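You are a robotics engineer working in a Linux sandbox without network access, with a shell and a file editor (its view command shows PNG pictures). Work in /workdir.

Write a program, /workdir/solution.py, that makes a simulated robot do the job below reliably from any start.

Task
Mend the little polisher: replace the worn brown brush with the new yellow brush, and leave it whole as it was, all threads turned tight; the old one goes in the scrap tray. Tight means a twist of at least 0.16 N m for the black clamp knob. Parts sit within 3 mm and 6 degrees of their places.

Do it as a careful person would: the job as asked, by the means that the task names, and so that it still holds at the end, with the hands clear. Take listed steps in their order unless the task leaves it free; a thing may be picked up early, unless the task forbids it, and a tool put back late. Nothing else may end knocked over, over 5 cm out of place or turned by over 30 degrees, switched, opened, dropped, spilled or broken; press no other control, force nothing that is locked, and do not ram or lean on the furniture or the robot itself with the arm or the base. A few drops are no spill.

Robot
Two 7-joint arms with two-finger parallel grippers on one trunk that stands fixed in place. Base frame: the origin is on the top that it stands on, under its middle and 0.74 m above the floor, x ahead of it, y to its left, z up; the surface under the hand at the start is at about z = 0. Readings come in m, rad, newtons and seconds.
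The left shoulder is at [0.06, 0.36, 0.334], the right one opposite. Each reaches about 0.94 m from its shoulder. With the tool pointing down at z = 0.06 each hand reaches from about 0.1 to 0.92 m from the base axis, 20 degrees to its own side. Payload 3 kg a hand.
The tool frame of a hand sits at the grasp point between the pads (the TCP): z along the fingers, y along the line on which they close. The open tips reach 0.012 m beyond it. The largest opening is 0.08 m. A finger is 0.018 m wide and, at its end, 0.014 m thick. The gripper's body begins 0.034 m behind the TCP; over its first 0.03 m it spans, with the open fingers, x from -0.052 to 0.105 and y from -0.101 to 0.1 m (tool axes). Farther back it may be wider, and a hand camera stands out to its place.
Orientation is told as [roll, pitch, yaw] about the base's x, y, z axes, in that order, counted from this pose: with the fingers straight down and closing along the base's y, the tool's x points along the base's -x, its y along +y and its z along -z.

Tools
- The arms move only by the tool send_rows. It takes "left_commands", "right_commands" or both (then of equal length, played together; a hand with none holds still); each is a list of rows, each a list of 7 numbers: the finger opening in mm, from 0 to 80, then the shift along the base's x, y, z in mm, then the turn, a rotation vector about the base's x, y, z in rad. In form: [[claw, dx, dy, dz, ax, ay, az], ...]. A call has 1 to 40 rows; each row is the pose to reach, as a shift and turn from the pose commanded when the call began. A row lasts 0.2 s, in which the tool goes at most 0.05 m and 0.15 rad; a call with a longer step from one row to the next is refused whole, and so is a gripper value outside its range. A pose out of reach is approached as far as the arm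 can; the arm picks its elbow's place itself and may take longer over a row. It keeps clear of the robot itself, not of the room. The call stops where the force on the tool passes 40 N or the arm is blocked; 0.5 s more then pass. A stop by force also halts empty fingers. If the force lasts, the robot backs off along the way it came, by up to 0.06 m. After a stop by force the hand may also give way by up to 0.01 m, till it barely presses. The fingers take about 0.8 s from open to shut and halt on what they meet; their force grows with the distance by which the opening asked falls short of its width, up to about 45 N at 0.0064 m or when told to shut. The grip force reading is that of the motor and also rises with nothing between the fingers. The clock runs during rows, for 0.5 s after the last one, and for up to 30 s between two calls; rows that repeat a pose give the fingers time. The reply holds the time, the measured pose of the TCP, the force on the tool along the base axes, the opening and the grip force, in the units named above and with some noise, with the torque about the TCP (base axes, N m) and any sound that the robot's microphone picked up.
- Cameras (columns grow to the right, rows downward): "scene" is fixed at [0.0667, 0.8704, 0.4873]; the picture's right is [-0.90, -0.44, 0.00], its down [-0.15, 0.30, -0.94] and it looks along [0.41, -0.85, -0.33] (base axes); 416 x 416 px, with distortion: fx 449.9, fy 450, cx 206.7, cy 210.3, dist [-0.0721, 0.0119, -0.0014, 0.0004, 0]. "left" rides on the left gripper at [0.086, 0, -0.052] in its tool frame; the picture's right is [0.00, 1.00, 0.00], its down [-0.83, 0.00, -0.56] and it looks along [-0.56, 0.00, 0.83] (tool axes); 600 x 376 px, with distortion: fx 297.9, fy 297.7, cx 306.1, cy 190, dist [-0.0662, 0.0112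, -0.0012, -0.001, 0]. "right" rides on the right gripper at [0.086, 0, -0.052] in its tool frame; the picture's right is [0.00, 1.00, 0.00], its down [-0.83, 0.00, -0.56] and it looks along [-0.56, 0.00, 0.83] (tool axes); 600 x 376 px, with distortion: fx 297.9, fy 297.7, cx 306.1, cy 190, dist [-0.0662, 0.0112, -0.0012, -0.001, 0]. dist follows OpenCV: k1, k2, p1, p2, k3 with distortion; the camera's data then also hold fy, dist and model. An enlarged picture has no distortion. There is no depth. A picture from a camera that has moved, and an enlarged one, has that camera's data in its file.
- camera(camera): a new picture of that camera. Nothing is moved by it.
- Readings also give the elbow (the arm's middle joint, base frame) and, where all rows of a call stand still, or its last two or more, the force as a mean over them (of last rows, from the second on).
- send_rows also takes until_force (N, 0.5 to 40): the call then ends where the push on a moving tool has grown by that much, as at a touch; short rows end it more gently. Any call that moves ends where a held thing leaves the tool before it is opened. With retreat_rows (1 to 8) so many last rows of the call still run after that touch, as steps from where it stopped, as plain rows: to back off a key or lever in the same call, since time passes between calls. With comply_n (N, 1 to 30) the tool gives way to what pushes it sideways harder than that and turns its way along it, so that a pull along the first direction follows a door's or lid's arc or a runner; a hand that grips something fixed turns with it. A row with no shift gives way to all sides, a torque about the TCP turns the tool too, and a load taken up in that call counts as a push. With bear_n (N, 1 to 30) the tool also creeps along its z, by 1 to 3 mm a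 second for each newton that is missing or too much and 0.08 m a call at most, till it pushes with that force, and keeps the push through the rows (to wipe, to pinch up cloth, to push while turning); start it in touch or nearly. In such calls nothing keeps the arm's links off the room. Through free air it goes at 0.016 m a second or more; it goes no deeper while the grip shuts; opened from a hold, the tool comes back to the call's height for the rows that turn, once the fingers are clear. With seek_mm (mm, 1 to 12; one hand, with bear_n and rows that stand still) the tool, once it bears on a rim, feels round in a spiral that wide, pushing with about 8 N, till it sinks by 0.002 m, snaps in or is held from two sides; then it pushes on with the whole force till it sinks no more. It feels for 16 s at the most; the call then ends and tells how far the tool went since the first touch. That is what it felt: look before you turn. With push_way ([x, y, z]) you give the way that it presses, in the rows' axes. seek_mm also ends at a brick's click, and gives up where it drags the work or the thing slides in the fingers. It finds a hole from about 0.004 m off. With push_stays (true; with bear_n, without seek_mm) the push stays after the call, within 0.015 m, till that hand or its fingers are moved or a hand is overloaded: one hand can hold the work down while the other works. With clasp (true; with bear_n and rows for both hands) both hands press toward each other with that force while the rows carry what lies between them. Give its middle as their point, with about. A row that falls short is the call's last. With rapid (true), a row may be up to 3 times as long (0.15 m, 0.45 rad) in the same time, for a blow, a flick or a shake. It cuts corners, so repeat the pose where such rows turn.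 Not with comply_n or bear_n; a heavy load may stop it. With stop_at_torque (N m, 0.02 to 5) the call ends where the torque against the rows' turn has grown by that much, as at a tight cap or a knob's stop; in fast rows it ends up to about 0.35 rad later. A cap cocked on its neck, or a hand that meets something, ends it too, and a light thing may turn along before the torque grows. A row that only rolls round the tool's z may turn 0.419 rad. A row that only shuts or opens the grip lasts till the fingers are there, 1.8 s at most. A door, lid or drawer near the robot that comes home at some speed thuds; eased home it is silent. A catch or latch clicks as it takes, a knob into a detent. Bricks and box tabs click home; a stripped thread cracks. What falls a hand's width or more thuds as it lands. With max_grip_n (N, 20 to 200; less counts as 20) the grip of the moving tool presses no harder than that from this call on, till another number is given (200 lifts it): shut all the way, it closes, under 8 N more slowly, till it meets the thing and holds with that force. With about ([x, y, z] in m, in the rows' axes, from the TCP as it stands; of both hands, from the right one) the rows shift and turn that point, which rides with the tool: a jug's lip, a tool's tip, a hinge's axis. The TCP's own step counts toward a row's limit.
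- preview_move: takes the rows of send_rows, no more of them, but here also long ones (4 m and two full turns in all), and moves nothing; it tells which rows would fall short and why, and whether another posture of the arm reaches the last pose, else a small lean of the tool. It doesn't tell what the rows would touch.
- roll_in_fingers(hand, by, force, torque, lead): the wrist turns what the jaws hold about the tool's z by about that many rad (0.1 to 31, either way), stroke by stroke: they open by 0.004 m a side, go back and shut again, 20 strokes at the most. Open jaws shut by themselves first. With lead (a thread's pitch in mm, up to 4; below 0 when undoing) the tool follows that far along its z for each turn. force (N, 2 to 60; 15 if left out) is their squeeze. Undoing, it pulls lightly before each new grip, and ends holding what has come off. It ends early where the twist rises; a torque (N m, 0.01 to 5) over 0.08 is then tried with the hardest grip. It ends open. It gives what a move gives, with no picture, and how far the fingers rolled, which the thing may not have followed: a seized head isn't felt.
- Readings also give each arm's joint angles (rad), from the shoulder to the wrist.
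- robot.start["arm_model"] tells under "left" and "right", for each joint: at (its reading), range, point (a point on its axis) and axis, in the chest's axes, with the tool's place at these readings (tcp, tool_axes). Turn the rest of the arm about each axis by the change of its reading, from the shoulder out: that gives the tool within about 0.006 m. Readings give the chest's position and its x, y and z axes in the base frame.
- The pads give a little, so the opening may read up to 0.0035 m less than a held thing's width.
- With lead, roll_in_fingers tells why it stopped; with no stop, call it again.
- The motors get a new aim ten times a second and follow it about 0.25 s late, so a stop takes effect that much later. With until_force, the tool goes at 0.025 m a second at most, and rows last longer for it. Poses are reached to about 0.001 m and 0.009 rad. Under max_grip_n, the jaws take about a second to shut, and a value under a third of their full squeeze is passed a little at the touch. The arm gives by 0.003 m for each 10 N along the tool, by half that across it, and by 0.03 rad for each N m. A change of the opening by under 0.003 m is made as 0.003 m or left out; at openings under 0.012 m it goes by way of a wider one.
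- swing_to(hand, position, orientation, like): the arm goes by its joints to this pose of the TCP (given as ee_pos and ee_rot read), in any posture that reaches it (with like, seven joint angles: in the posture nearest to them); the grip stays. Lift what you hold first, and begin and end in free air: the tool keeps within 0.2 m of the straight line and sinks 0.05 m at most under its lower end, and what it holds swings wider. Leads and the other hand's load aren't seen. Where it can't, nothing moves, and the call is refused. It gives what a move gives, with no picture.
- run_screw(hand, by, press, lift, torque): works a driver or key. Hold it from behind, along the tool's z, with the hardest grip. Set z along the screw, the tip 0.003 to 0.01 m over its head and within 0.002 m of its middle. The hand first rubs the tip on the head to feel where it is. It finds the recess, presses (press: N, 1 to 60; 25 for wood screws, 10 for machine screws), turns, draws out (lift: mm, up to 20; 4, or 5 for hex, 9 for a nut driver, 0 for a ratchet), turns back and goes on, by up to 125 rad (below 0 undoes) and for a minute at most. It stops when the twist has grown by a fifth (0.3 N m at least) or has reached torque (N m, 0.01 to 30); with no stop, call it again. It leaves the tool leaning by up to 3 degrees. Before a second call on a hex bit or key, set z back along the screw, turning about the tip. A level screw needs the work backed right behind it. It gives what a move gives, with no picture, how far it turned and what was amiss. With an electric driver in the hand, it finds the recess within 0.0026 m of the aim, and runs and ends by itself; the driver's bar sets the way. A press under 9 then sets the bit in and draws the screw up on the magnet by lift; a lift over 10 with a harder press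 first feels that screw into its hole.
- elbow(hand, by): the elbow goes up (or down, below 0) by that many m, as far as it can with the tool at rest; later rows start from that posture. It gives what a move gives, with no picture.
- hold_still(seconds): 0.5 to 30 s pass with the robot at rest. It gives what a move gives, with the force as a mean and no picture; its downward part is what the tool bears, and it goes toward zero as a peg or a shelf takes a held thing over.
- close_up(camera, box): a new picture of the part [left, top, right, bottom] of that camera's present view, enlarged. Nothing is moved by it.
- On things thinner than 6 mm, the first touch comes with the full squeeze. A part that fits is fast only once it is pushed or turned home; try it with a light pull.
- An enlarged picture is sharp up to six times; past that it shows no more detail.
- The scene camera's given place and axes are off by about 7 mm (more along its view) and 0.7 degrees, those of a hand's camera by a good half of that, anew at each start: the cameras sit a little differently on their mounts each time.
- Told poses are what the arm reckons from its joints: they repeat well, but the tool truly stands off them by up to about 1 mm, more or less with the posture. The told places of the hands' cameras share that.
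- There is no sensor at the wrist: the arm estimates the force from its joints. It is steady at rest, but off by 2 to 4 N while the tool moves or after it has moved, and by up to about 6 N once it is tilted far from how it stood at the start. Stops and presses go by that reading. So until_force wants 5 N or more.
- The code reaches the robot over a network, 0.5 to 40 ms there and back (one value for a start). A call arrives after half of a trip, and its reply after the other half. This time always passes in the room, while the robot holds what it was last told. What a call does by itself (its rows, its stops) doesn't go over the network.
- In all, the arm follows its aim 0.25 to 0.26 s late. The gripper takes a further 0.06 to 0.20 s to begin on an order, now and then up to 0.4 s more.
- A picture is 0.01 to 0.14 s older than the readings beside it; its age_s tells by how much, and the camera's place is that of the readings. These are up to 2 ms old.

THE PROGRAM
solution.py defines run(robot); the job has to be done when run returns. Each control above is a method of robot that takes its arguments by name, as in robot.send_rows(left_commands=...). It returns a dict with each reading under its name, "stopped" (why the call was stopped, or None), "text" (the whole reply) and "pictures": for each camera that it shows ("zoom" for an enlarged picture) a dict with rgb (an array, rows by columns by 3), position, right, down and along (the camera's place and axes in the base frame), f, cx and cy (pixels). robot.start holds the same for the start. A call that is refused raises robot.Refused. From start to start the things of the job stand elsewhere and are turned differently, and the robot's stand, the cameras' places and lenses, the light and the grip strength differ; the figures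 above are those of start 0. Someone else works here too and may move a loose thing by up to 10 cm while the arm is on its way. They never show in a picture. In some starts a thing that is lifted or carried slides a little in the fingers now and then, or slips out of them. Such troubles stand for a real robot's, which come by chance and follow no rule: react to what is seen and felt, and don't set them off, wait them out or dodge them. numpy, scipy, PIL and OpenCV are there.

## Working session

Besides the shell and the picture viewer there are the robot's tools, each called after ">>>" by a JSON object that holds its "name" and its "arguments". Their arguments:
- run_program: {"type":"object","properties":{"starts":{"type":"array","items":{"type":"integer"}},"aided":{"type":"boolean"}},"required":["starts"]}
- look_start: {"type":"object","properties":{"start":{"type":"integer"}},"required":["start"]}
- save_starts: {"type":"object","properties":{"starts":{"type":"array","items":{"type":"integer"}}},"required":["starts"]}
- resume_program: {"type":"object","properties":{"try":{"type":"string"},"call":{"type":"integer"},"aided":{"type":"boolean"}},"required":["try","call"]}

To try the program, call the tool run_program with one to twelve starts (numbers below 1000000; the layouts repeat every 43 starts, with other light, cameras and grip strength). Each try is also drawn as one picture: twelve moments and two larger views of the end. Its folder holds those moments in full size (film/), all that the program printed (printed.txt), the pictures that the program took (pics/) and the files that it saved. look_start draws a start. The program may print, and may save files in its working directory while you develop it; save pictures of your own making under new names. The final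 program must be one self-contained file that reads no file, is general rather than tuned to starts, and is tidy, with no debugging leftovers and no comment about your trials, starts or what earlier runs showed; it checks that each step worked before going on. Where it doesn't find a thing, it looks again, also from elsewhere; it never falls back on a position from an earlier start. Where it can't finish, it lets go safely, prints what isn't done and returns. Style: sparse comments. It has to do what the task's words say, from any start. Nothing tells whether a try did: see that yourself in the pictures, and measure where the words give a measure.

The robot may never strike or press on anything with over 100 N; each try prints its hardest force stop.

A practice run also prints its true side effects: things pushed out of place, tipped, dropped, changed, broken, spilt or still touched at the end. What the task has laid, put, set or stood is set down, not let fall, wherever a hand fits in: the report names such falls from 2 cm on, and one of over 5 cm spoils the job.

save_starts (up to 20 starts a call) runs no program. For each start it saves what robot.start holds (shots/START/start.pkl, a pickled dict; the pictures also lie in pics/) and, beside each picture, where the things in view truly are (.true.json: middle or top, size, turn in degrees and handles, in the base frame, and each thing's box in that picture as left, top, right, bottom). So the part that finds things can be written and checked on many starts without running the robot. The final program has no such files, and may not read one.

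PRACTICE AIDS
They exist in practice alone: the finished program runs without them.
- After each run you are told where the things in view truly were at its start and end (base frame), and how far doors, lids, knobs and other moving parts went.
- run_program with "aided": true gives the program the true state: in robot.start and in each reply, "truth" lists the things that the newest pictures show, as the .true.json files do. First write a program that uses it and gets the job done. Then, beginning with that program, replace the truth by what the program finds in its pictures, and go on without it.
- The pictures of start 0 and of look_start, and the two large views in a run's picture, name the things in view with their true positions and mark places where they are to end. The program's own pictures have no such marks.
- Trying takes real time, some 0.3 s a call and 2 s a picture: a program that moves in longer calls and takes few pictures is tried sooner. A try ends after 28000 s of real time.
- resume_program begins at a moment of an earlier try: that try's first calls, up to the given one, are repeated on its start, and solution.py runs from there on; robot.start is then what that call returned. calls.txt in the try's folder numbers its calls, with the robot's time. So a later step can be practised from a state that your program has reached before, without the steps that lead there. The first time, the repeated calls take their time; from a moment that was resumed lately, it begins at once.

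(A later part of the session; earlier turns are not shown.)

```bash
cd /workdir; cat dev/e_job.py
```

```text
class Job:
    def __init__(self, robot):
        state = dict(robot.start)
        self.arms = [Arm(robot, name, state) for name in ('left', 'right')]
        self.stack = [WORN, *OVER_THE_BRUSH]
        self.spots = {}
        self.floors = {}
        self.table = None
        self.room = None
        self.decoys = []
        self.tight = True

    # What is where

    def seat(self, part):
        """Height of a part's foot on the spindle."""
        under = self.stack[:self.stack.index(part)] if part in self.stack else self.stack
        return COLLAR_TOP + sum(p.height for p in under) + 0.001 * (part is KNOB)

    def other(self, arm):
        return next(each for each in self.arms if each is not arm)

    def home(self, part):
        if part in self.stack:
            return BASE
        return TRAY if self.floors.get(part) == TRAY_FLOOR else None

    def body(self, thing):
        """The solids that make up a thing where it stands."""
        x, y, yaw = self.spots[thing]
        if thing is BASE:
            return [Solid(x, y, yaw, 0.087, 0.067, 0, BASE_TOP), post((x, y), 0.01, SPINDLE_TOP + 0.005),
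                    post((x, y), 0.047 if self.stack else 0.02, self.seat(None))]
        if thing is TRAY:
            sides = zip(yaw + np.pi / 2 * np.arange(4), (0.073, 0.063) * 2, (0.065, 0.075) * 2)
            return [Solid(x, y, yaw, 0.067, 0.057, 0, 0.0),
                    *(Solid(*at((x, y), 0)[:2] + out * heading(way)[:2], way, 0.002, half, 0, 0.022)
                      for way, out, half in sides)]
        if thing is LEAFLET:
            ridge = at((x, y), 0) + 0.17 * heading(yaw)
            return [Solid(*ridge[:2], yaw, 0.17, 0.21, 0.008, 0.29, taper=0.577)]
        return [post((x, y), thing.radius, self.floors[thing] + thing.height)]

    def bodies(self, *but):
        """The solids that stand still: the walls, the wares along the back one, the robot's trunk and the things."""
        back = self.table.x + self.table.half_x
        solids = [beyond(SIDE_WALL, np.pi / 2, 2.0), beyond(SIDE_WALL, -np.pi / 2, 2.0), beyond(back + 0.01, 0, 2.0),
                  beyond(back - 0.115, 0, 0.21), beyond(back - 0.145, 0, 0.04), *MAST]
        for x, y, _ in (arm.chain.shoulder for arm in self.arms):
            solids += [post((x, y), 0.07, 0.14), post((x, y), 0.058, 0.4), Solid(x - 0.07, y, 0, 0.08, 0.1, 0, 0.04)]
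        return solids + [solid for thing in self.spots if thing not in but for solid in self.body(thing)]

    def solids(self, arm, but=None):
        """What an arm has to keep clear of while the other one rests."""
        other = self.other(arm)
        return [*self.bodies(but), Solid(*other.chain.shoulder[:2], other.rest_yaw, 0, 0.07, 0.06, 0.75),
                Solid(*other.rest_point[:2], other.rest_yaw, 0.16, 0, 0.1, 0.75, 0.39)]

    def lies(self, thing, fallen):
        """How a thing may lie, each with the height of its floor, the solids that it can't be in, and its ground."""
        if not isinstance(thing, Part):
            return [(thing, 0.0, [], None)]
        taken = [*self.bodies(thing, TRAY if thing is WORN else None), *self.decoys]
        ways = (thing, *TUMBLED[thing]) if fallen else (thing,)
        lies = [(lie, 0.0, taken, self.table) for lie in ways]
        tall = [solid for solid in taken if solid.top > BASE_TOP]
        tall += [post(self.spots[part], 0.02, 1) for part in self.floors if part is not thing]
        if fallen and thing in WHEELS:
            lies += [(PERCHED[thing], PERCH, tall, self.table)]
        elif fallen:
            lies += [(lie, BASE_TOP, tall, self.body(BASE)[0]) for lie in ways if lie.rims]
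            lies += [(lie, TRAY_FLOOR, [*self.bodies(thing, TRAY), *self.decoys], self.body(TRAY)[0]) for lie in ways]
        return lies

    def find(self, thing, views, middle, reach, fallen=False):
        """Note where the views show a thing near the middle; returns whether they do."""
        for lie, floor, taken, ground in self.lies(thing, fallen):
            for _ in range(3):
                spot = search(views, lie, middle, reach, floor, taken, ground)
                if spot is None:
                    break
                known = self.floors.get(thing) == floor and apart(spot, self.spots[thing]) < 0.01
                if thing in (SPACER, FLANGE, KNOB) and not (known or distinct(views[0], lie, spot, floor)):
                    taken = [*taken, post(spot, 0.02, 1)]
                    continue
                self.spots[thing] = spot
                if isinstance(thing, Part):
                    scrapped = thing is WORN and inset(self.body(TRAY)[0], spot) > 0.037
                    self.floors[thing] = TRAY_FLOOR if scrapped else floor
                return True
        return False

    def notice(self, view):
        """Follow things that no longer show where they were."""
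        for thing, spot in list(self.spots.items()):
            seen, right = np.ravel(votes([view], thing, spot[None], self.floors.get(thing, 0.0)))
            if seen > 0.9 and right < (thing.least - 0.2) * seen and self.home(thing) is not TRAY:
                self.find(thing, [view], spot, (0.12, 0.12))

    def survey(self):
        views = []
        for arm in self.arms:
            arm.release(80)
            arm.glide(at(arm.aim, max(arm.aim[2], 0.40)))
            arm.rest()
        for arm in self.arms:
            for _ in range(3):
                mount, share = mount_by_pads(arm.look(mask=False), arm.mount)
                if share > 0.6:
                    arm.mount = mount
                    break
                arm.swing(arm.aim + 0.03 * UP, stance(0.4 * arm.side, 0.5))
            else:
                raise Trouble(f"the {arm.name} camera doesn't show the fingers")
            views.append(arm.look())
        missing = [BASE, TRAY, LEAFLET, YELLOW]
        for point in ((0.42, 0.18, 0.45), (0.44, 0.38, 0.45), (0.32, 0.12, 0.5)):
            for arm in self.arms:
                arm.swing(np.array(point) * [1, arm.side, 1], stance(0, 0.6))
                views.append(arm.look())
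                arm.rest()
            self.map_table(views)
            missing = [thing for thing in missing if not self.find(thing, views, (0.32, 0), (0.32, 0.68))]
            if not missing:
                break
        if set(missing) - {LEAFLET}:
            raise Trouble("can't find the " + ', '.join(thing.name for thing in missing))

    def map_table(self, views):
        """Note where the table ends, and how much room there is round each place on it."""
        cells = lattice(np.arange(0, 0.8, 0.005), np.arange(-0.8, 0.8, 0.005), [0.0]).reshape(160, -1, 3)
        free = np.any([view.read(view.colours, view.pixels(cells), smooth=False) >> TABLE & 1 for view in views], 0)
        room = 0.005 * ndimage.distance_transform_edt(np.pad(free, 1))[1:-1, 1:-1]
        inner = cells[room > 0.02, :2]
        low, high = inner.min(0, initial=0) - [0.1, 0.02], inner.max(0, initial=0) + 0.02
        self.table = Solid(*(high + low) / 2, 0.0, *(high - low) / 2, 0.0, 0.0)
        self.room = cells[::5, ::5].reshape(-1, 3), room[::5, ::5].ravel()

    def hunt(self, arm, thing, middle):
        """Look for a thing from higher up and from all sides."""
        self.activate(arm)
        lookouts = [at(middle, 0.38) + reach * heading(yaw) for reach, yaw in
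                    ((0.1, 0), (0.2, 1.2), (0.2, -1.2), (0.12, 2.6), (0.12, -2.6))]
        for point in lookouts + [np.array([0.42, y * arm.side, 0.45]) for y in (0.18, 0.4, -0.05)]:
            merit, yaw = self.approach(arm, point, [point[2]], 0.6)
            if merit > 0:
                self.travel(arm, point, yaw, 0.6)
                if self.find(thing, [arm.look_past()], point, (0.35, 0.35), fallen=True):
                    return True
        return False

    def locate(self, arm, part, middle):
        """Find a loose part from where the hand is, or else from elsewhere."""
        view = arm.look()
        if not (self.find(part, [view], middle, (0.13, 0.13), fallen=True)
                or any(self.hunt(each, part, middle) for each in (arm, self.other(arm)))):
            raise Trouble(f"can't find the {part.name}")
        self.notice(view)

    # Getting there

    def approach(self, arm, xy, heights, lean, but=None, yaws=None, standoff=0.0):
        """The best yaw to work at a place from, with its merit."""
        turns = span(2.4, 0.15) if yaws is None else wrap(yaws - arm.bearing(xy))
        yaws = arm.bearing(xy) + turns
        each = np.repeat(yaws, len(heights))
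        points = np.tile([at(xy, z) for z in heights], (len(turns), 1)) - standoff * heading(each)
        merits = arm.merit(points, stance(each, lean), self.solids(arm, but)).reshape(len(turns), -1).min(1)
        merits[np.abs(turns) > 2.45] = -1
        for point, yaw in arm.blocked:
            merits[(np.abs(wrap(yaws - yaw)) < 0.4) & (apart(point, xy) < 0.025)] = -1
        best = (np.tanh(merits) - 0.04 * np.abs(turns)).argmax()
        return merits[best], yaws[best]

    def site(self, arm, part, thing, lean=None):
        """Merit and yaw for handling a part on the spindle, in the tray or where it lies."""
        foot = self.seat(part) if thing is BASE else TRAY_FLOOR if thing is TRAY else self.floors[part]
        heights = (*np.linspace(foot + part.grip, TRAVEL, 4), HIGH)
        return self.approach(arm, self.spots[thing], heights, part.lean if lean is None else lean, but=thing)

    def serves(self, arm, part, goal):
        return arm.calibrated and self.site(arm, part, goal)[0] > 0

    def parking(self, arm, part):
        """A free place for the held part, from where it can be brought to its goal, and the yaw to set it down."""
        fetcher = arm if self.serves(arm, part, TRAY if part is WORN else BASE) else self.other(arm)
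        visits = dict.fromkeys([(arm, round(arm.level, 1)), (fetcher, round(part.lean, 1) if arm.lie is part else 0.0)])
        cells, room = self.room
        room = np.minimum(room, distance(self.solids(arm), cells)) - part.radius
        stretch = np.maximum(apart(cells.T, arm.chain.shoulder), 0.6)
        from_mast = np.minimum(apart(cells.T, (0, 0)), 0.25)
        cost = apart(cells.T, arm.aim) + 2 * (stretch - from_mast) - 3 * np.minimum(room, 0.06)
        places, tried = [], []
        for i in np.argsort(cost):
            if len(places) >= 20 or len(tried) >= 120:
                break
            if room[i] > 0.025 and all(apart(cells[i], other) > 0.03 for other in tried):
                tried.append(cells[i])
                merits, yaws = zip(*(self.approach(each, cells[i], (part.grip, 0.12, TRAVEL, HIGH), lean,
                                                   yaws=span(3.1, 0.3)) for each, lean in visits))
                if min(merits) > 0.1:
                    turn = abs(yaws[0] - arm.bearing(cells[i]))
                    places.append((cost[i] + 0.04 * turn - 0.3 * min(*merits, 0.7), i, yaws[0]))
        if not places:
            raise Trouble(f'there is no free place for the {part.name}')
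        _, i, yaw = min(places)
        return cells[i], yaw

    def travel(self, arm, point, yaw, lean):
        """Go to a pose: just over the spindle's height if that way is clear, else high up."""
        points, rots = arm.route(point, yaw, lean, TRAVEL)
        high = points[:, 2] >= TRAVEL - 1e-6
        merits = arm.merit(points[high], rots[high], self.solids(arm))
        if merits.min() > np.clip(min(merits[0], merits[-1]), 0, 0.4) - 0.05:
            arm.raise_elbow()
            if not arm.follow(points, rots, settle=1):
                return
        if arm.vault(point, yaw, lean):
            arm.baulk(point, yaw)

    def activate(self, arm):
        self.other(arm).rest()

    def choose(self, part, goal):
        """The arm and lean to take a part with, and the goal; None for it if the part has to be parked on the way."""
        source = BASE if part in self.stack else part

        def score(arm, lean, end, least):
            merit = min(self.site(arm, part, place, lean)[0] for place in (source, end) if place)
            if merit <= least or not arm.calibrated and BASE in (source, end):
                return 0
            reach = 0 if end or least else min(apart(self.spots[source], arm.chain.shoulder), 0.45)
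            return min(merit - least, 0.7) + 0.1 * (not arm.resting) + 2 * reach

        ways = [([part.lean], goal, 0), ([part.lean], None, 0)]
        ways += [([0.0, LEAN / 2, LEAN], None, least) for least in (0, -0.2) if source is part]
        for leans, end, least in ways:
            scores = {(arm, lean): score(arm, lean, end, least) for arm in self.arms for lean in leans}
            arm, lean = max(scores, key=scores.get)
            if scores[arm, lean] > 0:
                self.activate(arm)
                return arm, lean, end
        if source is part:
            # It may be something else that only looks like the part.
            self.decoys.append(post(self.spots[part], 0.02, 1))
            if any(self.hunt(arm, part, self.spots[part]) for arm in self.arms):
                raise Again
        raise Trouble(f'neither arm can reach the {part.name}')

    # Measuring

    def calibrate(self, arm):
        """Find how the camera sits, from the buffing wheel as seen on the way down to it."""
        self.activate(arm)
        arm.release(80)
        for _ in range(4):
            heights = (0.34, 0.275, 0.215)
            merit, yaw = self.approach(arm, self.spots[BASE], heights, LEAN, but=BASE)
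            if merit <= 0:
                return
            spot = self.spots[BASE]
            try:
                self.travel(arm, at(spot, heights[0]), yaw, LEAN)
                if not self.find(BASE, [arm.look()], spot, (0.13, 0.13)):
                    self.hunt(arm, BASE, spot)
                    continue
            except Again:
                continue
            if apart(spot, self.spots[BASE]) > 0.02:
                continue
            views = []
            for z in heights:
                arm.glide(at(self.spots[BASE], z), settle=2)
                views.append(arm.look(mask=False))
            mount, middle, share = mount_by_part(views, arm.mount, WHEEL, at(self.spots[BASE], self.seat(CREAM)))
            if share > 0.45:
                arm.mount, arm.calibrated = mount, True
                self.spots[BASE][:2] = middle
                return

    def measure_spindle(self, view):
        """Note where the view shows the spindle; returns whether it does."""
        part = COLLAR if not self.stack else WHEEL if KNOB in self.stack else self.stack[-1]
        z = part.grip + (COLLAR_TOP if not self.stack else self.seat(CREAM if part is WHEEL else part))
        spot = self.spots[BASE]
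        params, share = fit(view, part, at(spot, z), (0.003, 0.003, 0, 0, 0, 0))
        seen = search([view], HALF_HIDDEN_BASE, spot, (0.13, 0.13))
        if seen is not None and share < 0.6:
            # A fit that bears out the known place needs fewer edges.
            share += 0.1 * (apart(seen, spot) < 0.015 and np.linalg.norm(params) < 0.0015)
            shift, better = fit(view, part, at(seen, z), (0.008, 0.008, 0, 0, 0, 0))
            if better > share:
                spot, params, share = seen, shift, better
        if share > 0.38:
            self.spots[BASE] = spot + at(params, 0)
        return share > 0.38

    def lookout(self, arm, target, radius, yaw, lean):
        """Go where a ring on the target shows beside the held part."""
        view = arm.look_past()
        axes = stance(yaw) @ TOOL_DOWN
        shifts = lattice((0, 0.06, 0.11, 0.16, 0.22), (0, -0.08, 0.08, -0.15, 0.15, -0.22, 0.22), (0, 0.06))
        points = at(target, TRAVEL) + shifts[np.argsort(np.linalg.norm(shifts * [1, 1.5, 2], axis=1))] @ axes.T
        rots = stance(np.full(len(points), yaw), lean)
        merits = np.minimum(*(arm.merit(p, rots, self.solids(arm)) for p in (points, points * [1, 1, 0] + HIGH * UP)))
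        scores = []
        for point, merit in zip(points, merits):
            view.place(point, rots[0], arm.mount)
            free = merit > 0.2 and all(apart(point, other) > 0.025 for other, _ in arm.blocked)
            scores.append(free * view.shows(view.pixels(target + circle(radius, 0, 16))).mean())
        self.travel(arm, points[np.argmax(scores)], yaw, lean)
        return arm.look_past()

    def reach_spindle(self, arm, part):
        """Come near the spindle and measure it; returns the yaw to work there from."""
        for _ in range(4):
            spot = self.spots[BASE]
            merit, yaw = self.site(arm, part, BASE)
            if merit <= 0:
                break
            if arm.held:
                view = self.lookout(arm, at(spot, self.seat(part)), 0.028, yaw, part.lean)
            else:
                self.travel(arm, at(spot, TRAVEL), self.site(arm, FLANGE, BASE)[1] if part is KNOB else yaw, LEAN)
                view = arm.look()
            if not self.measure_spindle(view):
                self.hunt(arm, BASE, spot)
            elif apart(spot, self.spots[BASE]) < 0.012:
                self.notice(view)
                return yaw
        raise Again

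    def measure_part(self, view, part):
        """Note where a close view shows a part; returns how it lies, None if that is unclear."""
        spot, floor = self.spots[part], self.floors[part]
        lies = (part, *TUMBLED[part])
        fits = [(*fit_lying(view, lie, spot, z), lie, z) for lie in lies if lie.rims for z in {floor, 0.0}]
        params, share, lie, z = max(fits, key=lambda each: each[1])
        if share > (0.56 if lie.aside else 0.42):
            self.spots[part], self.floors[part] = at(spot + params[:3], 0.0), z
            return lie
        for lie in lies:
            seen = search([view], lie, spot, (0.015, 0.015), floor)
            if seen is not None:
                self.spots[part] = seen
                return lie
        return None

    # Handling

    def lift(self, arm, clear):
        """Draw the held part straight up till the TCP is at the clear height."""
        for _ in range(4):
            if not arm.feel(clear, 14, step=0.01):
                return
            arm.glide(arm.aim + at(np.clip(arm.reading('wrist_force') * 1e-4, -5e-4, 5e-4), -0.001))
        arm.feel(self.seat(arm.held) + arm.held.grip - 0.002, 8)
        arm.release()
        raise Again

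    def straddle(self, arm, part, yaw, foot):
        """Bring the open fingers round a part on the spindle; returns False if they land on something."""
        self.travel(arm, at(self.spots[BASE], TRAVEL), yaw, part.lean)
        return arm.descend(foot + part.grip, step=0.01)

    def take_off(self, arm, part):
        arm.release()
        if not self.straddle(arm, part, self.reach_spindle(arm, part), self.seat(part)):
            raise Again
        if part is KNOB:
            self.tight = False
            if not arm.spin(self.spots[BASE], 36):
                raise Again
            if not any('come off' in arm.roll(-12)[0] for _ in range(8)):
                raise Trouble("the knob doesn't come off")
        if not arm.grasp(part):
            raise Again
        self.lift(arm, SPINDLE_TOP + part.grip + 0.008)
        self.stack.remove(part)

    def pick_up(self, arm, part, lean):
        """Take a part from the table; returns whether it is held fit to go on to its goal."""
        arm.release()
        spot = self.spots[part]
        self.travel(arm, at(spot, TRAVEL), self.site(arm, part, part, lean)[1], lean)
        self.locate(arm, part, spot)
        if apart(spot, self.spots[part]) > 0.015 or apart(spot, arm.aim) > 0.015:
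            raise Again
        arm.move(at(self.spots[part], self.floors[part] + part.grip + 0.06), settle=2)
        view = arm.look()
        seen = self.measure_part(view, part)
        if not seen:
            self.notice(view)
        lie, spot, floor = seen or part, self.spots[part], self.floors[part]
        if apart(spot, arm.aim) > 0.025:
            raise Again
        if lie is part:
            arm.move(at(spot, floor + part.grip + (0.04 if seen else 0.06)))
        else:
            self.reach_tumbled(arm, part, lie)
        level = arm.descend(lie.grip + floor * (floor != PERCH))
        if not (level and arm.pinch_rim(part, lie) if lie.aside else arm.grasp(part, lie)):
            if not level:
                arm.blocked.append((spot, arm.yaw))
            elif not seen:
                self.decoys.append(post(spot, 0.01, 1))
            arm.glide(arm.aim + 0.03 * UP)
            raise Again
        del self.spots[part], self.floors[part]
        arm.move(arm.aim + 0.03 * UP, step=0.008)
        if not lie.rims:
            # Set down at another lean, it tips over on to a face.
            arm.level = LEAN - arm.level
        elif lie is not part and arm.level < 0.1:
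            self.hand_over(arm)
        return seen is part and level and floor == 0

    def reach_tumbled(self, arm, part, lie):
        """Bring the open fingers over a part that isn't upright, if possible from straight above."""
        spot, z = self.spots[part], self.floors[part] + lie.grip
        along_axis = [] if lie.rims else [spot[2] + np.array([0, np.pi])]
        standoff, leans = (STANDOFF, [0.0]) if lie.aside else (0.0, [0.0, LEAN, LEAN / 2])
        for least, yaws, lean in product((0, -0.2), [*along_axis, None], leans):
            merit, yaw = self.approach(arm, spot, (z, TRAVEL, HIGH), lean, part, yaws, standoff)
            if merit > least:
                arm.release(1000 * lie.width + 25)
                self.travel(arm, at(spot, z + 0.04) - standoff * heading(yaw), yaw, lean)
                return
        arm.blocked += [(spot, yaw) for yaw in span(3.2, 0.7)]
        raise Again

    def hand_over(self, giver):
        """Turn the held part over: the other hand takes it from the far end."""
        taker, part, lie = self.other(giver), giver.held, giver.lie
        out, yaw = np.array([0, taker.side, 0]), taker.side * np.pi / 2
        far_end = MEETING - lie.aside * UP + (lie.grip + part.grip - part.height) * out
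        sideways = stance(yaw, np.pi / 2)
        taker.release(62)
        if (giver.follow(*giver.route(MEETING, -yaw, np.pi / 2, MEETING[2]))
                or taker.follow(*taker.route(far_end + 0.1 * out, yaw, np.pi / 2, MEETING[2]))
                or taker.glide(taker.aim, sideways @ Rot.from_euler('z', yaw).as_matrix(), swivel=0.3)):
            raise Trouble(f"the hands can't meet to turn the {part.name} over")
        taker.glide(far_end, step=0.01, until_force=8)
        if taker.grasp(part):
            taker.level = 0.0
            giver.release(80)
        giver.glide(MEETING - 0.1 * out + lie.aside * UP)
        taker.glide(MEETING + 0.1 * out)
        taker.glide(taker.aim, sideways, swivel=0.3)

    def set_down(self, arm, xy, floor, yaw):
        """Returns False, with the part still held, if something is in the way."""
        part = arm.held
        z = floor + arm.lie.grip
        self.travel(arm, at(xy, z + 0.04), yaw, arm.level)
        arm.feel(z + 0.01, 6)
        if arm.touch(z - 0.005) > z + 0.018:
            arm.glide(at(xy, TRAVEL))
            return False
        arm.release(max(55, arm.opening + 25))
        self.spots[part], self.floors[part] = at(xy, 0.0), floor
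        arm.glide(at(xy, z + 0.04), step=0.015)
        arm.glide(at(xy, TRAVEL), settle=1)
        self.locate(arm, part, xy)
        return True

    def park(self, arm):
        self.activate(arm)
        for _ in range(3):
            cell, yaw = self.parking(arm, arm.held)
            if self.set_down(arm, cell, 0.0, yaw):
                return
            cells, room = self.room
            room[:] = np.minimum(room, np.linalg.norm(cells - cell, axis=1) - 0.08)
        raise Trouble(f'there is no free place for the {arm.held.name}')

    def scrap(self, arm, part):
        for _ in range(4):
            spot = self.spots[TRAY]
            merit, yaw = self.site(arm, part, TRAY)
            if merit <= 0:
                break
            view = self.lookout(arm, at(spot, 0.01), 0.075, yaw, part.lean)
            if not self.find(TRAY, [view], spot, (0.13, 0.13)):
                self.hunt(arm, TRAY, spot)
            elif apart(spot, self.spots[TRAY]) < 0.02 and self.set_down(arm, self.spots[TRAY], TRAY_FLOOR, yaw):
                return
        raise Again

    def put_on(self, arm, part):
        yaw = self.reach_spindle(arm, part)
        clear = SPINDLE_TOP + part.grip + 0.008
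        arm.move(at(self.spots[BASE], clear + 0.025), stance(yaw, part.lean), step=0.02, settle=1)
        offset = 0.0 if part is KNOB else arm.in_fingers()
        if offset is None:
            raise Again
        arm.move(at(self.spots[BASE], clear - 0.003) - offset * heading(yaw), step=0.005, settle=1)
        if not (arm.catch_tip() if part is KNOB else arm.slide_on(self.seat(part) + part.grip)):
            self.lift(arm, clear)
            raise Again
        arm.release()
        self.stack.append(part)
        if part is KNOB:
            self.tighten(arm)
        else:
            arm.feel(SPINDLE_TOP + 0.02, 12, step=0.02)

    def tighten(self, arm):
        """Screw the knob down, and feel with shut fingers whether it has come down all the way."""
        if not arm.spin(self.spots[BASE], -30):
            raise Slip(arm)
        top, firm = self.seat(KNOB) + KNOB.height, False
        for _ in range(8):
            stopped, rolled = arm.roll(15, torque=TWIST)
            if firm and 'twist' in stopped and rolled < 2:
                break
            firm = 'twist' in stopped
            arm.glide(at(self.spots[BASE], self.seat(KNOB) + KNOB.grip - 0.001))
        else:
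            raise Trouble("the knob doesn't come tight")
        arm.release(60)
        arm.glide(at(self.spots[BASE], top + 0.025))
        arm.fingers(0)
        self.tight = abs(arm.touch(top + 0.008) - 0.012 - top) < 0.002
        arm.glide(at(arm.aim, TRAVEL))

    def recover(self, part, arm, lost):
        """Find a part that has slipped: feel for it on the spindle if it was lost there, else look for it."""
        self.activate(arm)
        arm.release()
        arm.feel(max(arm.aim[2], TRAVEL), 12, step=0.02)
        if part in self.stack:
            self.stack.remove(part)
        if apart(lost, self.spots[BASE]) < 0.03:
            yaw, foot = self.site(arm, part, BASE)[1], KNOB_ON_TIP if part is KNOB else self.seat(part)
            if any(self.straddle(arm, part, yaw, foot) for _ in range(2)) and arm.grasp(part):
                self.stack.append(part)
            arm.release()
            arm.feel(SPINDLE_TOP + 0.03, 12, step=0.02)
        if part not in self.stack:
            self.locate(arm, part, lost)

    def carry(self, part, goal):
        arm, lean, goal = self.choose(part, goal)
        if part in self.stack:
            self.take_off(arm, part)
        elif not self.pick_up(arm, part, lean):
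            return
        if goal is BASE:
            self.put_on(arm, part)
        elif goal is TRAY:
            self.scrap(arm, part)

    def bring(self, part, goal):
        """Bring a part to the goal: the spindle (BASE), the TRAY, or anywhere on the table (None)."""
        slip, self.decoys = None, []
        for arm in self.arms:
            arm.blocked.clear()
        for _ in range(20):
            if any(arm.knocks > 4 for arm in self.arms):
                raise Trouble('a hand keeps meeting something unseen')
            holders = [arm for arm in self.arms if arm.held]
            try:
                if slip:
                    self.recover(part, *slip)
                    slip = None
                elif holders:
                    self.park(holders[0])
                elif self.home(part) is not goal or part is KNOB and goal is BASE and not self.tight:
                    self.carry(part, goal)
                else:
                    return
            except Again:
                continue
            except Slip as event:
                print(f'The {part.name} has slipped from the fingers.')
                slip = event.args[0], event.args[0].pos
        raise Trouble(f"the {part.name} can't be brought to its place")

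    def mend(self):
        self.survey()
        for arm in sorted(self.arms, key=lambda arm: apart(arm.chain.shoulder, self.spots[BASE])):
            self.calibrate(arm)
        for part in reversed(OVER_THE_BRUSH):
            self.bring(part, None)
        self.bring(WORN, TRAY)
        for part in (YELLOW, *OVER_THE_BRUSH):
            self.bring(part, BASE)

    def withdraw(self):
        """Put down what is still held and take the hands clear."""
        for arm in sorted(self.arms, key=lambda arm: arm.resting):
            with suppress(Trouble):
                if arm.held:
                    self.park(arm)
            with suppress(Trouble):
                if arm.held:
                    arm.feel(0.0, 6)
                arm.release(max(55, arm.opening))
            with suppress(Trouble):
                arm.rest()

    def undone(self):
        steps = {'put the worn brush in the tray': self.home(WORN) is TRAY,
                 **{f'fit the {part.name}': part in self.stack and WORN not in self.stack
                    for part in (YELLOW, *OVER_THE_BRUSH)},
                 'tighten the knob': self.tight and WORN not in self.stack}
        return [step for step, done in steps.items() if not done]


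def run(robot):
    job = Job(robot)
    try:
        job.mend()
        print('The polisher is mended.')
    except Trouble as trouble:
        print(f'Stopped: {trouble}. Not done: {", ".join(job.undone())}.')
    finally:
        job.withdraw()
```

```bash
cd /workdir; cat dev/a_head.py dev/c_see.py
```

```text
"""Replace the worn brush of the little polisher.

The parts come off the spindle one by one and wait on the table, the worn brush goes in the tray,
and the stack is built up again on the new brush. All places are measured with the hands' cameras.
"""
from collections import namedtuple
from contextlib import suppress
from dataclasses import dataclass, replace
from itertools import product

import cv2
import numpy as np
from scipy import ndimage, optimize
from scipy.spatial.transform import Rotation as Rot

UP = np.array([0.0, 0.0, 1.0])
TOOL_DOWN = np.diag([-1.0, 1.0, -1.0])
# At this lean the spindle passes between the palm and the hand's camera.
LEAN = np.pi / 4
# Heights of the TCP that clear the spindle, and everything on the table.
TRAVEL, HIGH = 0.22, 0.36
MEETING = np.array([0.36, 0.0, HIGH])

SPINDLE_TOP = 0.170
KNOB_ON_TIP = 0.166
COLLAR_TOP = 0.046
BASE_TOP = 0.040
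TRAY_FLOOR = 0.004
# About how high a wheel lies that has fallen on the tray, the polisher or another part.
PERCH = 0.02
# How far from a wheel's axis the open fingers come down beside its rim.
STANDOFF = 0.043
BORE = 0.0064
PITCH = 0.00125
# The knob needs 0.16 N m; the rest covers the error of the arm's reading.
TWIST = 0.35

TABLE, RED, NOT_RED, GROUND, GOLD, BLUE, PLAIN, BROWN, DARK, LIGHT = range(10)
BARE = 1 << TABLE | 1 << GROUND

# An upright box with rounded corners, whose faces along x may lean inward.
Solid = namedtuple('Solid', 'x y yaw half_x half_y round top bottom taper', defaults=[-1.0, 0.0])

MAST = (Solid(0, 0, 0, 0, 0, 0.03, 2.0), Solid(0, 0, 0, 0, 0, 0.05, 0.06), Solid(0, 0, 0, 0.075, 0.027, 0, 0.13))
SIDE_WALL = 0.88

# Balls round the gripper and the wrist: x, y, z in the tool frame, and the radius.
HAND_BALLS = np.array(
    [[0, y, -0.004, 0.013] for y in (-0.034, 0.034)]
    + [[0, y, z, 0.024] for y in (-0.082, -0.04, 0, 0.04, 0.082) for z in (-0.056, -0.088)]
    + [[0.094, 0, -0.066, 0.026], [-0.041, 0, -0.055, 0.02], [-0.041, 0, -0.075, 0.02]]
    + [[0, 0, z, 0.052] for z in (-0.14, -0.19, -0.24)])


class Trouble(Exception):
    """The job can't go on."""


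class Again(Trouble):
    """The step has to be planned anew."""


class Slip(Trouble):
    """The part has left the fingers of the arm that is given with this."""


def wrap(angle):
    return (angle + np.pi) % (2 * np.pi) - np.pi


def heading(yaw):
    return np.stack(np.broadcast_arrays(np.cos(yaw), np.sin(yaw), 0.0), -1)


def at(xy, z):
    return np.array([xy[0], xy[1], z])


def apart(a, b):
    return np.hypot(a[0] - b[0], a[1] - b[1])


def stance(yaw, lean=0.0):
    """Tool axes with the wrist leaning toward yaw and the camera on top."""
    angles = np.stack(np.broadcast_arrays(0.0, lean, yaw), -1)
    return Rot.from_euler('xyz', angles).as_matrix() @ TOOL_DOWN


def turn_between(a, b):
    return Rot.from_matrix(a @ b.T).magnitude()


def span(half, step):
    return step * np.arange(-int(half / step), int(half / step) + 1)


def lattice(*axes):
    return np.stack(np.meshgrid(*axes, indexing='ij'), -1).reshape(-1, len(axes))


def circle(radius, z, count):
    return radius * heading(np.linspace(0, 2 * np.pi, count, endpoint=False)) + z * UP


def frame(half_x, half_y, z):
    shares = np.linspace(-0.85, 0.85, 5)
    return np.r_[lattice(half_x * shares, [-half_y, half_y], [z]), lattice([-half_x, half_x], half_y * shares, [z])]


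def board(rises, sides):
    """Points on the leaflet's sloping face, from the middle of its front edge."""
    return lattice(rises, sides) @ np.array([[0.5, 0, 0.866], [0, 1, 0]])


def pattern(*groups):
    """Points with the colour expected at each, from groups of (points, colour)."""
    return (np.concatenate([points for points, _ in groups]),
            np.concatenate([np.full(len(points), 1 << colour, np.uint16) for points, colour in groups]))


def rings(*faces):
    return pattern(*((circle(radius, z, 16), colour) for radius, z, colour in faces))


def post(xy, radius, top):
    return Solid(xy[0], xy[1], 0.0, 0.0, 0.0, radius, top)


def beyond(limit, yaw, top):
    """Everything up to this height that lies farther than the limit toward yaw."""
    return Solid(*(limit + 1) * heading(yaw)[:2], yaw, 1.0, 2.0, 0, top)


def distance(solids, points):
    """Distance of points from the nearest solid."""
    nearest = np.full(points.shape[:-1], 1.0)
    for s in solids:
        dx, dy = points[..., 0] - s.x, points[..., 1] - s.y
        u = np.abs(dx * np.cos(s.yaw) + dy * np.sin(s.yaw)) - s.half_x
        u = (u + s.taper * points[..., 2]) / np.hypot(1, s.taper)
        v = np.abs(dy * np.cos(s.yaw) - dx * np.sin(s.yaw)) - s.half_y
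        side = np.hypot(np.maximum(u, 0), np.maximum(v, 0)) + np.minimum(np.maximum(u, v), 0) - s.round
        above = np.maximum(points[..., 2] - s.top, s.bottom - points[..., 2])
        outside = np.hypot(np.maximum(side, 0), np.maximum(above, 0))
        nearest = np.minimum(nearest, outside + np.minimum(np.maximum(side, above), 0))
    return nearest


def inset(outline, points):
    """How far points lie within a solid, as seen from above."""
    return -distance([outline._replace(top=1.0)], points * [1, 1, 0])


@dataclass(eq=False)
class Thing:
    name: str
    looks: tuple = ()
    yaws: tuple = (0.0,)
    least: float = 0.85  # share of its looks that has to match
    shown: float = 0.75  # share that has to be in view


@dataclass(eq=False)
class Part(Thing):
    rims: tuple = ()  # circles: radius, height over the foot
    height: float = 0.029
    radius: float = 0.047
    grip: float = 0.0338  # height of the TCP over the foot
    width: float = 0.030  # as the fingers read it
    lean: float = LEAN
    lobe: float = 0.0
    aside: float = 0.0  # how far off its axis the fingers take it
    leeway: float = 0.0  # how much narrower it is from other sides


BASE = Thing('polisher', pattern((frame(0.078, 0.058, BASE_TOP), RED), (frame(0.071, 0.051, BASE_TOP), RED),
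                                 (frame(0.094, 0.074, 0.025), NOT_RED), (frame(0.104, 0.084, 0.025), TABLE)),
             tuple(span(1.5, 0.31)), least=0.65)
HALF_HIDDEN_BASE = replace(BASE, least=0.57, shown=0.5)
TRAY = Thing('scrap tray', pattern((frame(0.069, 0.059, 0.016), PLAIN), (frame(0.05, 0.04, 0.01), PLAIN),
                                   (frame(0.083, 0.073, 0.012), TABLE), (frame(0.093, 0.083, 0.012), TABLE)),
             tuple(span(1.5, 0.35)))
LEAFLET = Thing('leaflet', pattern((board([0.008, 0.02], span(0.2, 0.049)), PLAIN),
                                   (board([0.02, 0.04, 0.06], [-0.2, 0.2]), PLAIN),
                                   (lattice([-0.008, -0.02], span(0.2, 0.049), [0.0]), TABLE),
                                   (board([0.005, 0.02, 0.035], [-0.222, 0.222]), TABLE)),
                tuple(span(0.65, 0.1)), least=0.88, shown=0.5)

HUB = ((BORE, 0.029), (0.015, 0.029), (0.016, 0.028))
WHEEL_RIM = (0.0469, 0.018)
WORN = Part('worn brush', rings((0.003, 0.029, DARK), (0.011, 0.029, BROWN), (0.019, 0.019, BROWN),
                                (0.027, 0.017, BROWN)), rims=HUB + ((0.021, 0.019),))
YELLOW = Part('yellow brush', rings((0.027, 0.017, GOLD), (0.040, 0.017, GOLD), (0.056, 0.005, TABLE)),
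              least=0.78, rims=HUB + ((0.021, 0.019),))
BLACK = Part('black brush', rings((0.012, 0.029, LIGHT), (0.026, 0.017, DARK), (0.039, 0.017, DARK),
                                  (0.056, 0.005, TABLE)), rims=HUB + ((0.021, 0.019),))
CREAM = Part('buffing wheel', rings((0.012, 0.029, BLUE), (0.024, 0.018, PLAIN), (0.042, 0.018, PLAIN),
                                    (0.056, 0.005, TABLE)), least=0.78, rims=HUB + ((0.0197, 0.019), WHEEL_RIM))
SPACER = Part('spacer', rings((0.010, 0.012, GOLD), (0.012, 0.012, GOLD), (0.022, 0.005, GROUND)),
              rims=((0.0071, 0.012), (0.0149, 0.0115)), height=0.012, radius=0.015, grip=0.017, width=0.029)
FLANGE = Part('flange', rings((0.012, 0.008, PLAIN), (0.022, 0.003, PLAIN), (0.032, 0.001, GROUND)),
              rims=((0.0064, 0.013), (0.013, 0.013), (0.026, 0.0028)), height=0.013, radius=0.026, grip=0.0188,
              width=0.025)
KNOB = Part('knob', rings((0.006, 0.013, PLAIN), (0.014, 0.013, PLAIN), (0.026, 0.013, GROUND)),
            rims=((0.0185, 0.0185), (0.0185, 0.007)), height=0.020, radius=0.020, grip=0.014, width=0.0375,
            lean=0.0, lobe=0.0013)
# What shows of the bare spindle's foot, and of the wheel under the knob.
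COLLAR = Part('collar', rims=((0.0178, 0.0), (0.0198, -0.003)), grip=0.0)
WHEEL = Part('wheel', rims=(WHEEL_RIM,), grip=0.0)

OVER_THE_BRUSH = (SPACER, BLACK, CREAM, FLANGE, KNOB)
WHEELS = (WORN, YELLOW, BLACK, CREAM)


def on_edge(part, colour):
    hoop = circle(0.75 * part.radius, 0, 12)[:, ::-1] + part.radius * UP
    around = frame(part.height / 2 + 0.011, part.radius + 0.007, part.radius)
    return replace(part, looks=pattern((hoop, colour), (around, TABLE)), yaws=tuple(span(1.5, 0.3)), rims=(),
                   grip=max(part.radius, part.grip), leeway=part.width - part.height)


def on_hub(wheel):
    """Upside down, a wheel fits between the fingers only near its rim."""
    face = tuple((radius, z + 0.01) for radius, z in wheel.rims[len(HUB):])
    return replace(wheel, rims=((0.0071, wheel.height), *face), grip=0.018, width=0.078, aside=0.032)


def without_table(part):
    points, bits = part.looks
    return replace(part, looks=(points[bits != 1 << TABLE], bits[bits != 1 << TABLE]), least=0.85)


def on_grey(lie):
    points, bits = lie.looks
    bits = np.where(bits & BARE, 1 << LIGHT, np.where(bits == 1 << PLAIN, 1 << DARK, bits))
    return replace(lie, looks=(points, bits), shown=0.95)


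# How else a part may lie after a fall: upside down, or on its edge with its axis along the yaw.
TUMBLED = {
    **{wheel: (on_hub(wheel),) for wheel in WHEELS},
    SPACER: (on_edge(SPACER, GOLD),),
    FLANGE: (replace(FLANGE, rims=((BORE, 0.013), (0.026, 0.013)), grip=0.0165, width=0.05),),
    KNOB: (replace(KNOB, looks=rings((0.0075, 0.02, GOLD), (0.015, 0.013, PLAIN), (0.026, 0.007, GROUND)),
                   rims=((0.004, 0.02), (0.0105, 0.02)), grip=0.0165, lobe=0.0), on_edge(KNOB, PLAIN)),
}
PERCHED = {wheel: without_table(wheel) for wheel in WHEELS}
# The steel flange shows against the tray only by its bore.
IN_TRAY = {**{lie: on_grey(lie) for part in (SPACER, KNOB) for lie in (part, *TUMBLED[part])},
           **{lie: replace(lie, looks=rings((0.003, 0.013, DARK), (0.01, 0.013, LIGHT)), least=0.72)
              for lie in (FLANGE, *TUMBLED[FLANGE])}}


def colours(rgb):
    """One bit for each class of colour that a pixel belongs to."""
    r, g, b = np.moveaxis(cv2.GaussianBlur(rgb, (0, 0), 1.0) + 4, -1, 0)
    warm, cool = np.log(r / g), np.log(b / g)
    warmest = np.interp(r, [40, 100], [0.36, 0.2])
    table = (warm < -0.42 * cool - 0.09) & (warm < warmest) & (cool < -0.12)
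    gold = (cool < -0.85) & (warm >= warmest) & (warm < 0.85)
    red = (cool > -0.85) & (warm > 0.75)
    blue = cool > 0.4
    plain = ~(table | gold | red | blue)
    dark = plain & (r < 60)
    classes = {TABLE: table, RED: red, NOT_RED: ~red, GROUND: table | red, GOLD: gold, BLUE: blue, PLAIN: plain,
               BROWN: plain & (warm > 0.2), DARK: dark, LIGHT: ~dark & ~table}
    return sum(mask.astype(np.uint16) << bit for bit, mask in classes.items())


class View:
    """A picture of a hand's camera, placed by the hand's own pose and the camera's mount."""

    def __init__(self, picture, pos, rot, mount):
        self.picture = picture
        self.place(pos, rot, mount)
        self.rgb = picture['rgb'].astype(np.float32)
        self.colours = colours(self.rgb)
        self.tone = np.sqrt(self.rgb + 4)
        self.clear = np.ones(self.rgb.shape[:2], np.uint8)

    def place(self, pos, rot, mount):
        self.pos, self.rot = pos, rot
        self.eye = pos + rot @ mount[:3]
        self.axes = rot @ Rot.from_rotvec(mount[3:]).as_matrix()

    def pixels(self, points):
        lens = self.picture
        x, y, z = np.moveaxis((points - self.eye) @ self.axes, -1, 0)
        z = np.maximum(z, 1e-3)
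        x, y = np.clip(x / z, -1.5, 1.5), np.clip(y / z, -1.5, 1.5)
        k1, k2, p1, p2, k3 = lens.get('dist', np.zeros(5))
        s = x * x + y * y
        gain = 1 + s * (k1 + s * (k2 + s * k3))
        u = x * gain + 2 * p1 * x * y + p2 * (s + 2 * x * x)
        v = y * gain + 2 * p2 * x * y + p1 * (s + 2 * y * y)
        return np.stack([lens['cx'] + lens['f'] * u, lens['cy'] + lens.get('fy', lens['f']) * v], -1)

    def hide(self, corners):
        """Leave out what lies behind a convex body, given in the tool frame."""
        hull = cv2.convexHull(self.pixels(self.pos + corners @ self.rot.T).round().astype(np.int32))
        cv2.fillConvexPoly(self.clear, hull, 0)
        self.colours *= self.clear

    def read(self, image, pixels, smooth=True):
        grid = pixels.astype(np.float32).reshape(len(pixels), -1, 2)
        mode = cv2.INTER_LINEAR if smooth else cv2.INTER_NEAREST
        parts = [cv2.remap(image, grid[i:i + 30000], None, mode) for i in range(0, len(grid), 30000)]
        return np.concatenate(parts).reshape(pixels.shape[:-1] + image.shape[2:])

    def shows(self, pixels):
        inner = np.pad(self.clear[3:-3, 3:-3], 3)
        return self.read(inner, pixels, smooth=False) > 0

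    def across(self, points, tangents):
        pixels = self.pixels(points)
        along = self.pixels(points + 1e-4 * tangents) - pixels
        return pixels, along[..., ::-1] * [1, -1] / (np.linalg.norm(along, axis=-1, keepdims=True) + 1e-9)

    def marks(self, points, tangents, reach):
        """The strongest edge across each point: its pixel, its normal, and whether there is one."""
        pixels, normals = self.across(points, tangents)
        steps = span(reach + 2, 0.25)
        profile = self.read(self.rgb, pixels[:, None] + steps[:, None] * normals[:, None])
        slope = np.linalg.norm(ndimage.gaussian_filter1d(profile, 2.5, 1, order=1, mode='nearest'), axis=2)
        slope *= 2 / np.sqrt(profile.mean((1, 2)) + 4)[:, None]
        rows, peak = np.arange(len(pixels)), slope[:, 8:-8].argmax(1) + 8
        before, top, after = (slope[rows, peak + k] for k in (-1, 0, 1))
        shift = steps[peak] + 0.125 * (before - after) / np.minimum(before - 2 * top + after, -1e-6)
        sharp = (top > 0.25) & (top >= before) & (top >= after) & self.shows(pixels)
        return pixels + np.where(sharp, shift, 0)[:, None] * normals, normals, sharp


def placed(thing, spots, z):
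    """The points of a thing's looks at each spot (x, y, yaw)."""
    x, y, up = thing.looks[0].T
    cos, sin = np.cos(spots[:, 2:]), np.sin(spots[:, 2:])
    x, y = spots[:, :1] + cos * x - sin * y, spots[:, 1:2] + sin * x + cos * y
    return np.stack(np.broadcast_arrays(x, y, z + up), -1)


def votes(views, thing, spots, z):
    """For each view and spot: the share of a thing's looks that is in view, and the share that matches."""
    points = placed(thing, spots, z)
    found = np.array([view.read(view.colours, view.pixels(points), smooth=False) for view in views])
    return (found > 0).mean(2), (found & thing.looks[1] > 0).mean(2)


def search(views, thing, middle, reach, z=0.0, taken=(), ground=None):
    """The spot on the ground and within reach of the middle where a thing's looks fit best; None if nowhere."""
    if z == TRAY_FLOOR:
        thing = IN_TRAY.get(thing, thing)
    step = min(0.015, 0.2 * np.abs(thing.looks[0][:, :2]).max())
    turn = np.ptp(thing.yaws[:2])
    spots = lattice(middle[0] + span(reach[0], step), middle[1] + span(reach[1], step), thing.yaws)
    for _ in range(3):
        spots = spots[inset(ground, spots) > 0.005] if ground else spots
        spots = spots[distance(taken, spots * [1, 1, 0]) > 0.005]
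        if not len(spots):
            return None
        seen, right = np.concatenate([votes(views, thing, chunk, z)
                                      for chunk in np.array_split(spots, len(spots) // 5000 + 1)], 2)
        score = np.linalg.norm(np.maximum(right - 0.5 * seen, 0) / np.sqrt(seen + 0.3), 4, axis=0)
        first = score.argmax()
        near = (np.abs(spots - spots[first]) <= [0.02, 0.02, 0.2]).all(1)
        best = np.average(spots, 0, near * np.exp((score - score[first]) / 0.01))
        step, turn = step / 2.5, turn / 2.5
        spots = best + lattice(step * np.arange(-4, 5), step * np.arange(-4, 5), np.unique(turn * np.arange(-2, 3)))
    seen, right = seen[:, first], right[:, first]
    return best if score[first] > 0 and np.any((right >= thing.least * seen) & (seen >= thing.shown)) else None


def snap(edges, start, spread):
    """Adjust parameters till the edges that they give lie on the pictures' edges.

    Returns the parameters and, for each set of edges, the share of it that was met.
    """
    free = spread > 0

    def full(values):
        params = start.copy()
        params[free] += values * spread[free]
        return params

    def misses(values):
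        return [((view.pixels(points) - marks) * normals).sum(1)[sharp & open_]
                for (view, points, _, _), (marks, normals, sharp, open_) in zip(edges(full(values)), found)]

    values = np.zeros(free.sum())
    for reach in (2.5, 1.5, 1.0):
        found = [(*view.marks(points, tangents, reach), open_ & view.shows(view.pixels(points)))
                 for view, points, tangents, open_ in edges(full(values))]
        values = optimize.least_squares(lambda v: np.concatenate(misses(v) + [0.4 * v]), values,
                                        loss='cauchy', f_scale=0.3 * reach, max_nfev=20).x
    shares = [(np.abs(miss) < 0.6).sum() / max(marks[3].sum(), 30) for miss, marks in zip(misses(values), found)]
    return full(values), shares


def outline(part, held=False):
    """Points and tangents of a part's rims, from where the TCP grips it."""
    rims = part.rims + (((BORE, 0.0),) if held else ())
    points = np.concatenate([circle(radius, z - part.grip, 48) for radius, z in rims])
    angles = np.arctan2(points[:, 1], points[:, 0])
    return (points + part.lobe * np.cos(6 * angles)[:, None] * heading(angles),
            heading(angles + np.pi / 2) - 6 * part.lobe / part.radius * np.sin(6 * angles)[:, None] * heading(angles))


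def in_sight(part, points, eye):
    """Which rim points the part's own higher faces leave open to the eye."""
    inner = np.hypot(points[:, 0], points[:, 1]) < BORE + 1e-5
    open_ = np.ones(len(points), bool)
    for radius, z in part.rims:
        rise = z - part.grip - points[:, 2]
        ray = points + (eye - points) * (rise / (eye[2] - points[:, 2]))[:, None]
        out = np.hypot(ray[:, 0], ray[:, 1])
        open_ &= (rise < 0.002) | np.where(inner, out < BORE, out > radius + 0.0005)
    return open_


def rims(view, part, centre, axes, held=False):
    points, tangents = outline(part, held)
    return view, centre + points @ axes.T, tangents @ axes.T, in_sight(part, points, (view.eye - centre) @ axes)


def fit(view, part, centre, spread, axes=np.eye(3), held=False):
    """Shift and turn, within spread and in these axes, that lay a part's rims on the picture, and the share met."""
    spread = np.array(spread, float)
    trials = lattice(*(span(half, step) for half, step in zip(spread, (7e-4, 7e-4, 15e-4, 0.1, 0.1, 0.15))))
    points, tangents = outline(part, held)
    open_ = in_sight(part, points, (view.eye - centre) @ axes)
    turns = (axes @ Rot.from_rotvec(trials[:, 3:]).as_matrix()).transpose(0, 2, 1)
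    pixels, normals = view.across(centre + (trials[:, :3] @ axes.T)[:, None] + points[open_] @ turns,
                                  tangents[open_] @ turns)
    contrast = view.read(view.tone, pixels + 0.8 * normals) - view.read(view.tone, pixels - 0.8 * normals)
    score = np.tanh(np.linalg.norm(contrast, axis=2) / 2) * view.shows(pixels)

    def edges(p):
        return [rims(view, part, centre + axes @ p[:3], axes @ Rot.from_rotvec(p[3:]).as_matrix(), held)]

    params, (share,) = snap(edges, trials[score.mean(1).argmax()], spread)
    return params, share


def fit_lying(view, part, spot, floor):
    return fit(view, part, at(spot, floor + part.grip), (0.007, 0.007, 0, 0, 0, 0.53 if part.lobe else 0))


def distinct(view, lie, spot, floor):
    """Whether a match for a small part is more than a gleam, a shadow or the corner of something else."""
    if lie.rims:
        return fit_lying(view, lie, spot, floor)[1] > 0.48
    tones = np.log(view.read(view.rgb, view.pixels(placed(lie, spot[None], floor)))[0] + 4)
    around = lie.looks[1] & BARE > 0
    return np.linalg.norm(np.median(tones[around], 0) - np.median(tones[~around], 0)) > 0.8


def pad_edges(view):
    """Where the black pads of the open fingers meet the white."""
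    shares = np.linspace(0, 1, 16)[:, None]
    points = np.r_[[0.00974, 0.0489, -0.004] + shares * [0, 0, 0.011],
                   [0.005, 0.0471, -0.00674] - shares * [0.012, 0, 0]]
    points = np.r_[points, points * [1, -1, 1]]
    tangents = np.tile(np.repeat([[0, 0, 1.0], [1.0, 0, 0]], 16, 0), (2, 1))
    return view, view.pos + points @ view.rot.T, tangents @ view.rot.T, np.ones(64, bool)


def mount_by_pads(view, mount):
    """The camera's place on the hand, from the open fingers in its picture."""
    _, points, _, _ = pad_edges(view)
    outward = 0.0008 * np.repeat([1, -1], 32)[:, None] * view.rot[:, 1]
    shifts = lattice(span(0.013, 0.001), span(0.013, 0.001), span(0.021, 0.0015)) @ view.axes.T
    moved = points[::2] - shifts[:, None]
    light = np.log(view.tone.mean(2))
    step = view.read(light, view.pixels(moved + outward[::2])) - view.read(light, view.pixels(moved - outward[::2]))
    score = np.tanh(2 * step).reshape(-1, 4, 8).mean(2)
    shift = shifts[(score.min(1) + score.mean(1)).argmax()] @ view.rot

    def edges(p):
        view.place(view.pos, view.rot, p)
        return [pad_edges(view)]

    mount, (share,) = snap(edges, mount + np.r_[shift, 0, 0, 0], np.repeat([0.005, 0.004], 3))
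    return mount, share


def mount_by_part(views, mount, part, centre):
    """The camera's mount from views of the open fingers and of one part at several heights."""
    def edges(p):
        for view in views:
            view.place(view.pos, view.rot, p[:6])
        return [rims(view, part, at(p[6:], centre[2]), np.eye(3)) for view in views] + [pad_edges(v) for v in views]

    # A turn about the pads brings the views' first estimates together.
    seen = []
    for view in views:
        view.place(view.pos, view.rot, mount)
        seen.append(view.pixels(centre + fit(view, part, centre, (0.009, 0.009, 0, 0, 0, 0))[0][:3]))
    pads = views[0].pixels(pad_edges(views[0])[1])

    def misses(p):
        edges(p)
        apart = [view.pixels(at(p[6:], centre[2])) - pixel for view, pixel in zip(views, seen)]
        return np.r_[np.ravel(apart), 0.2 * np.ravel(views[0].pixels(pad_edges(views[0])[1]) - pads)]

    params = optimize.least_squares(misses, np.r_[mount, centre[:2]], x_scale=0.001).x
    params, shares = snap(edges, params, np.repeat([0.005, 0.015, 0.01], [3, 3, 2]))
    edges(params)
    return params[:6], params[6:], min(shares[:len(views)])
```

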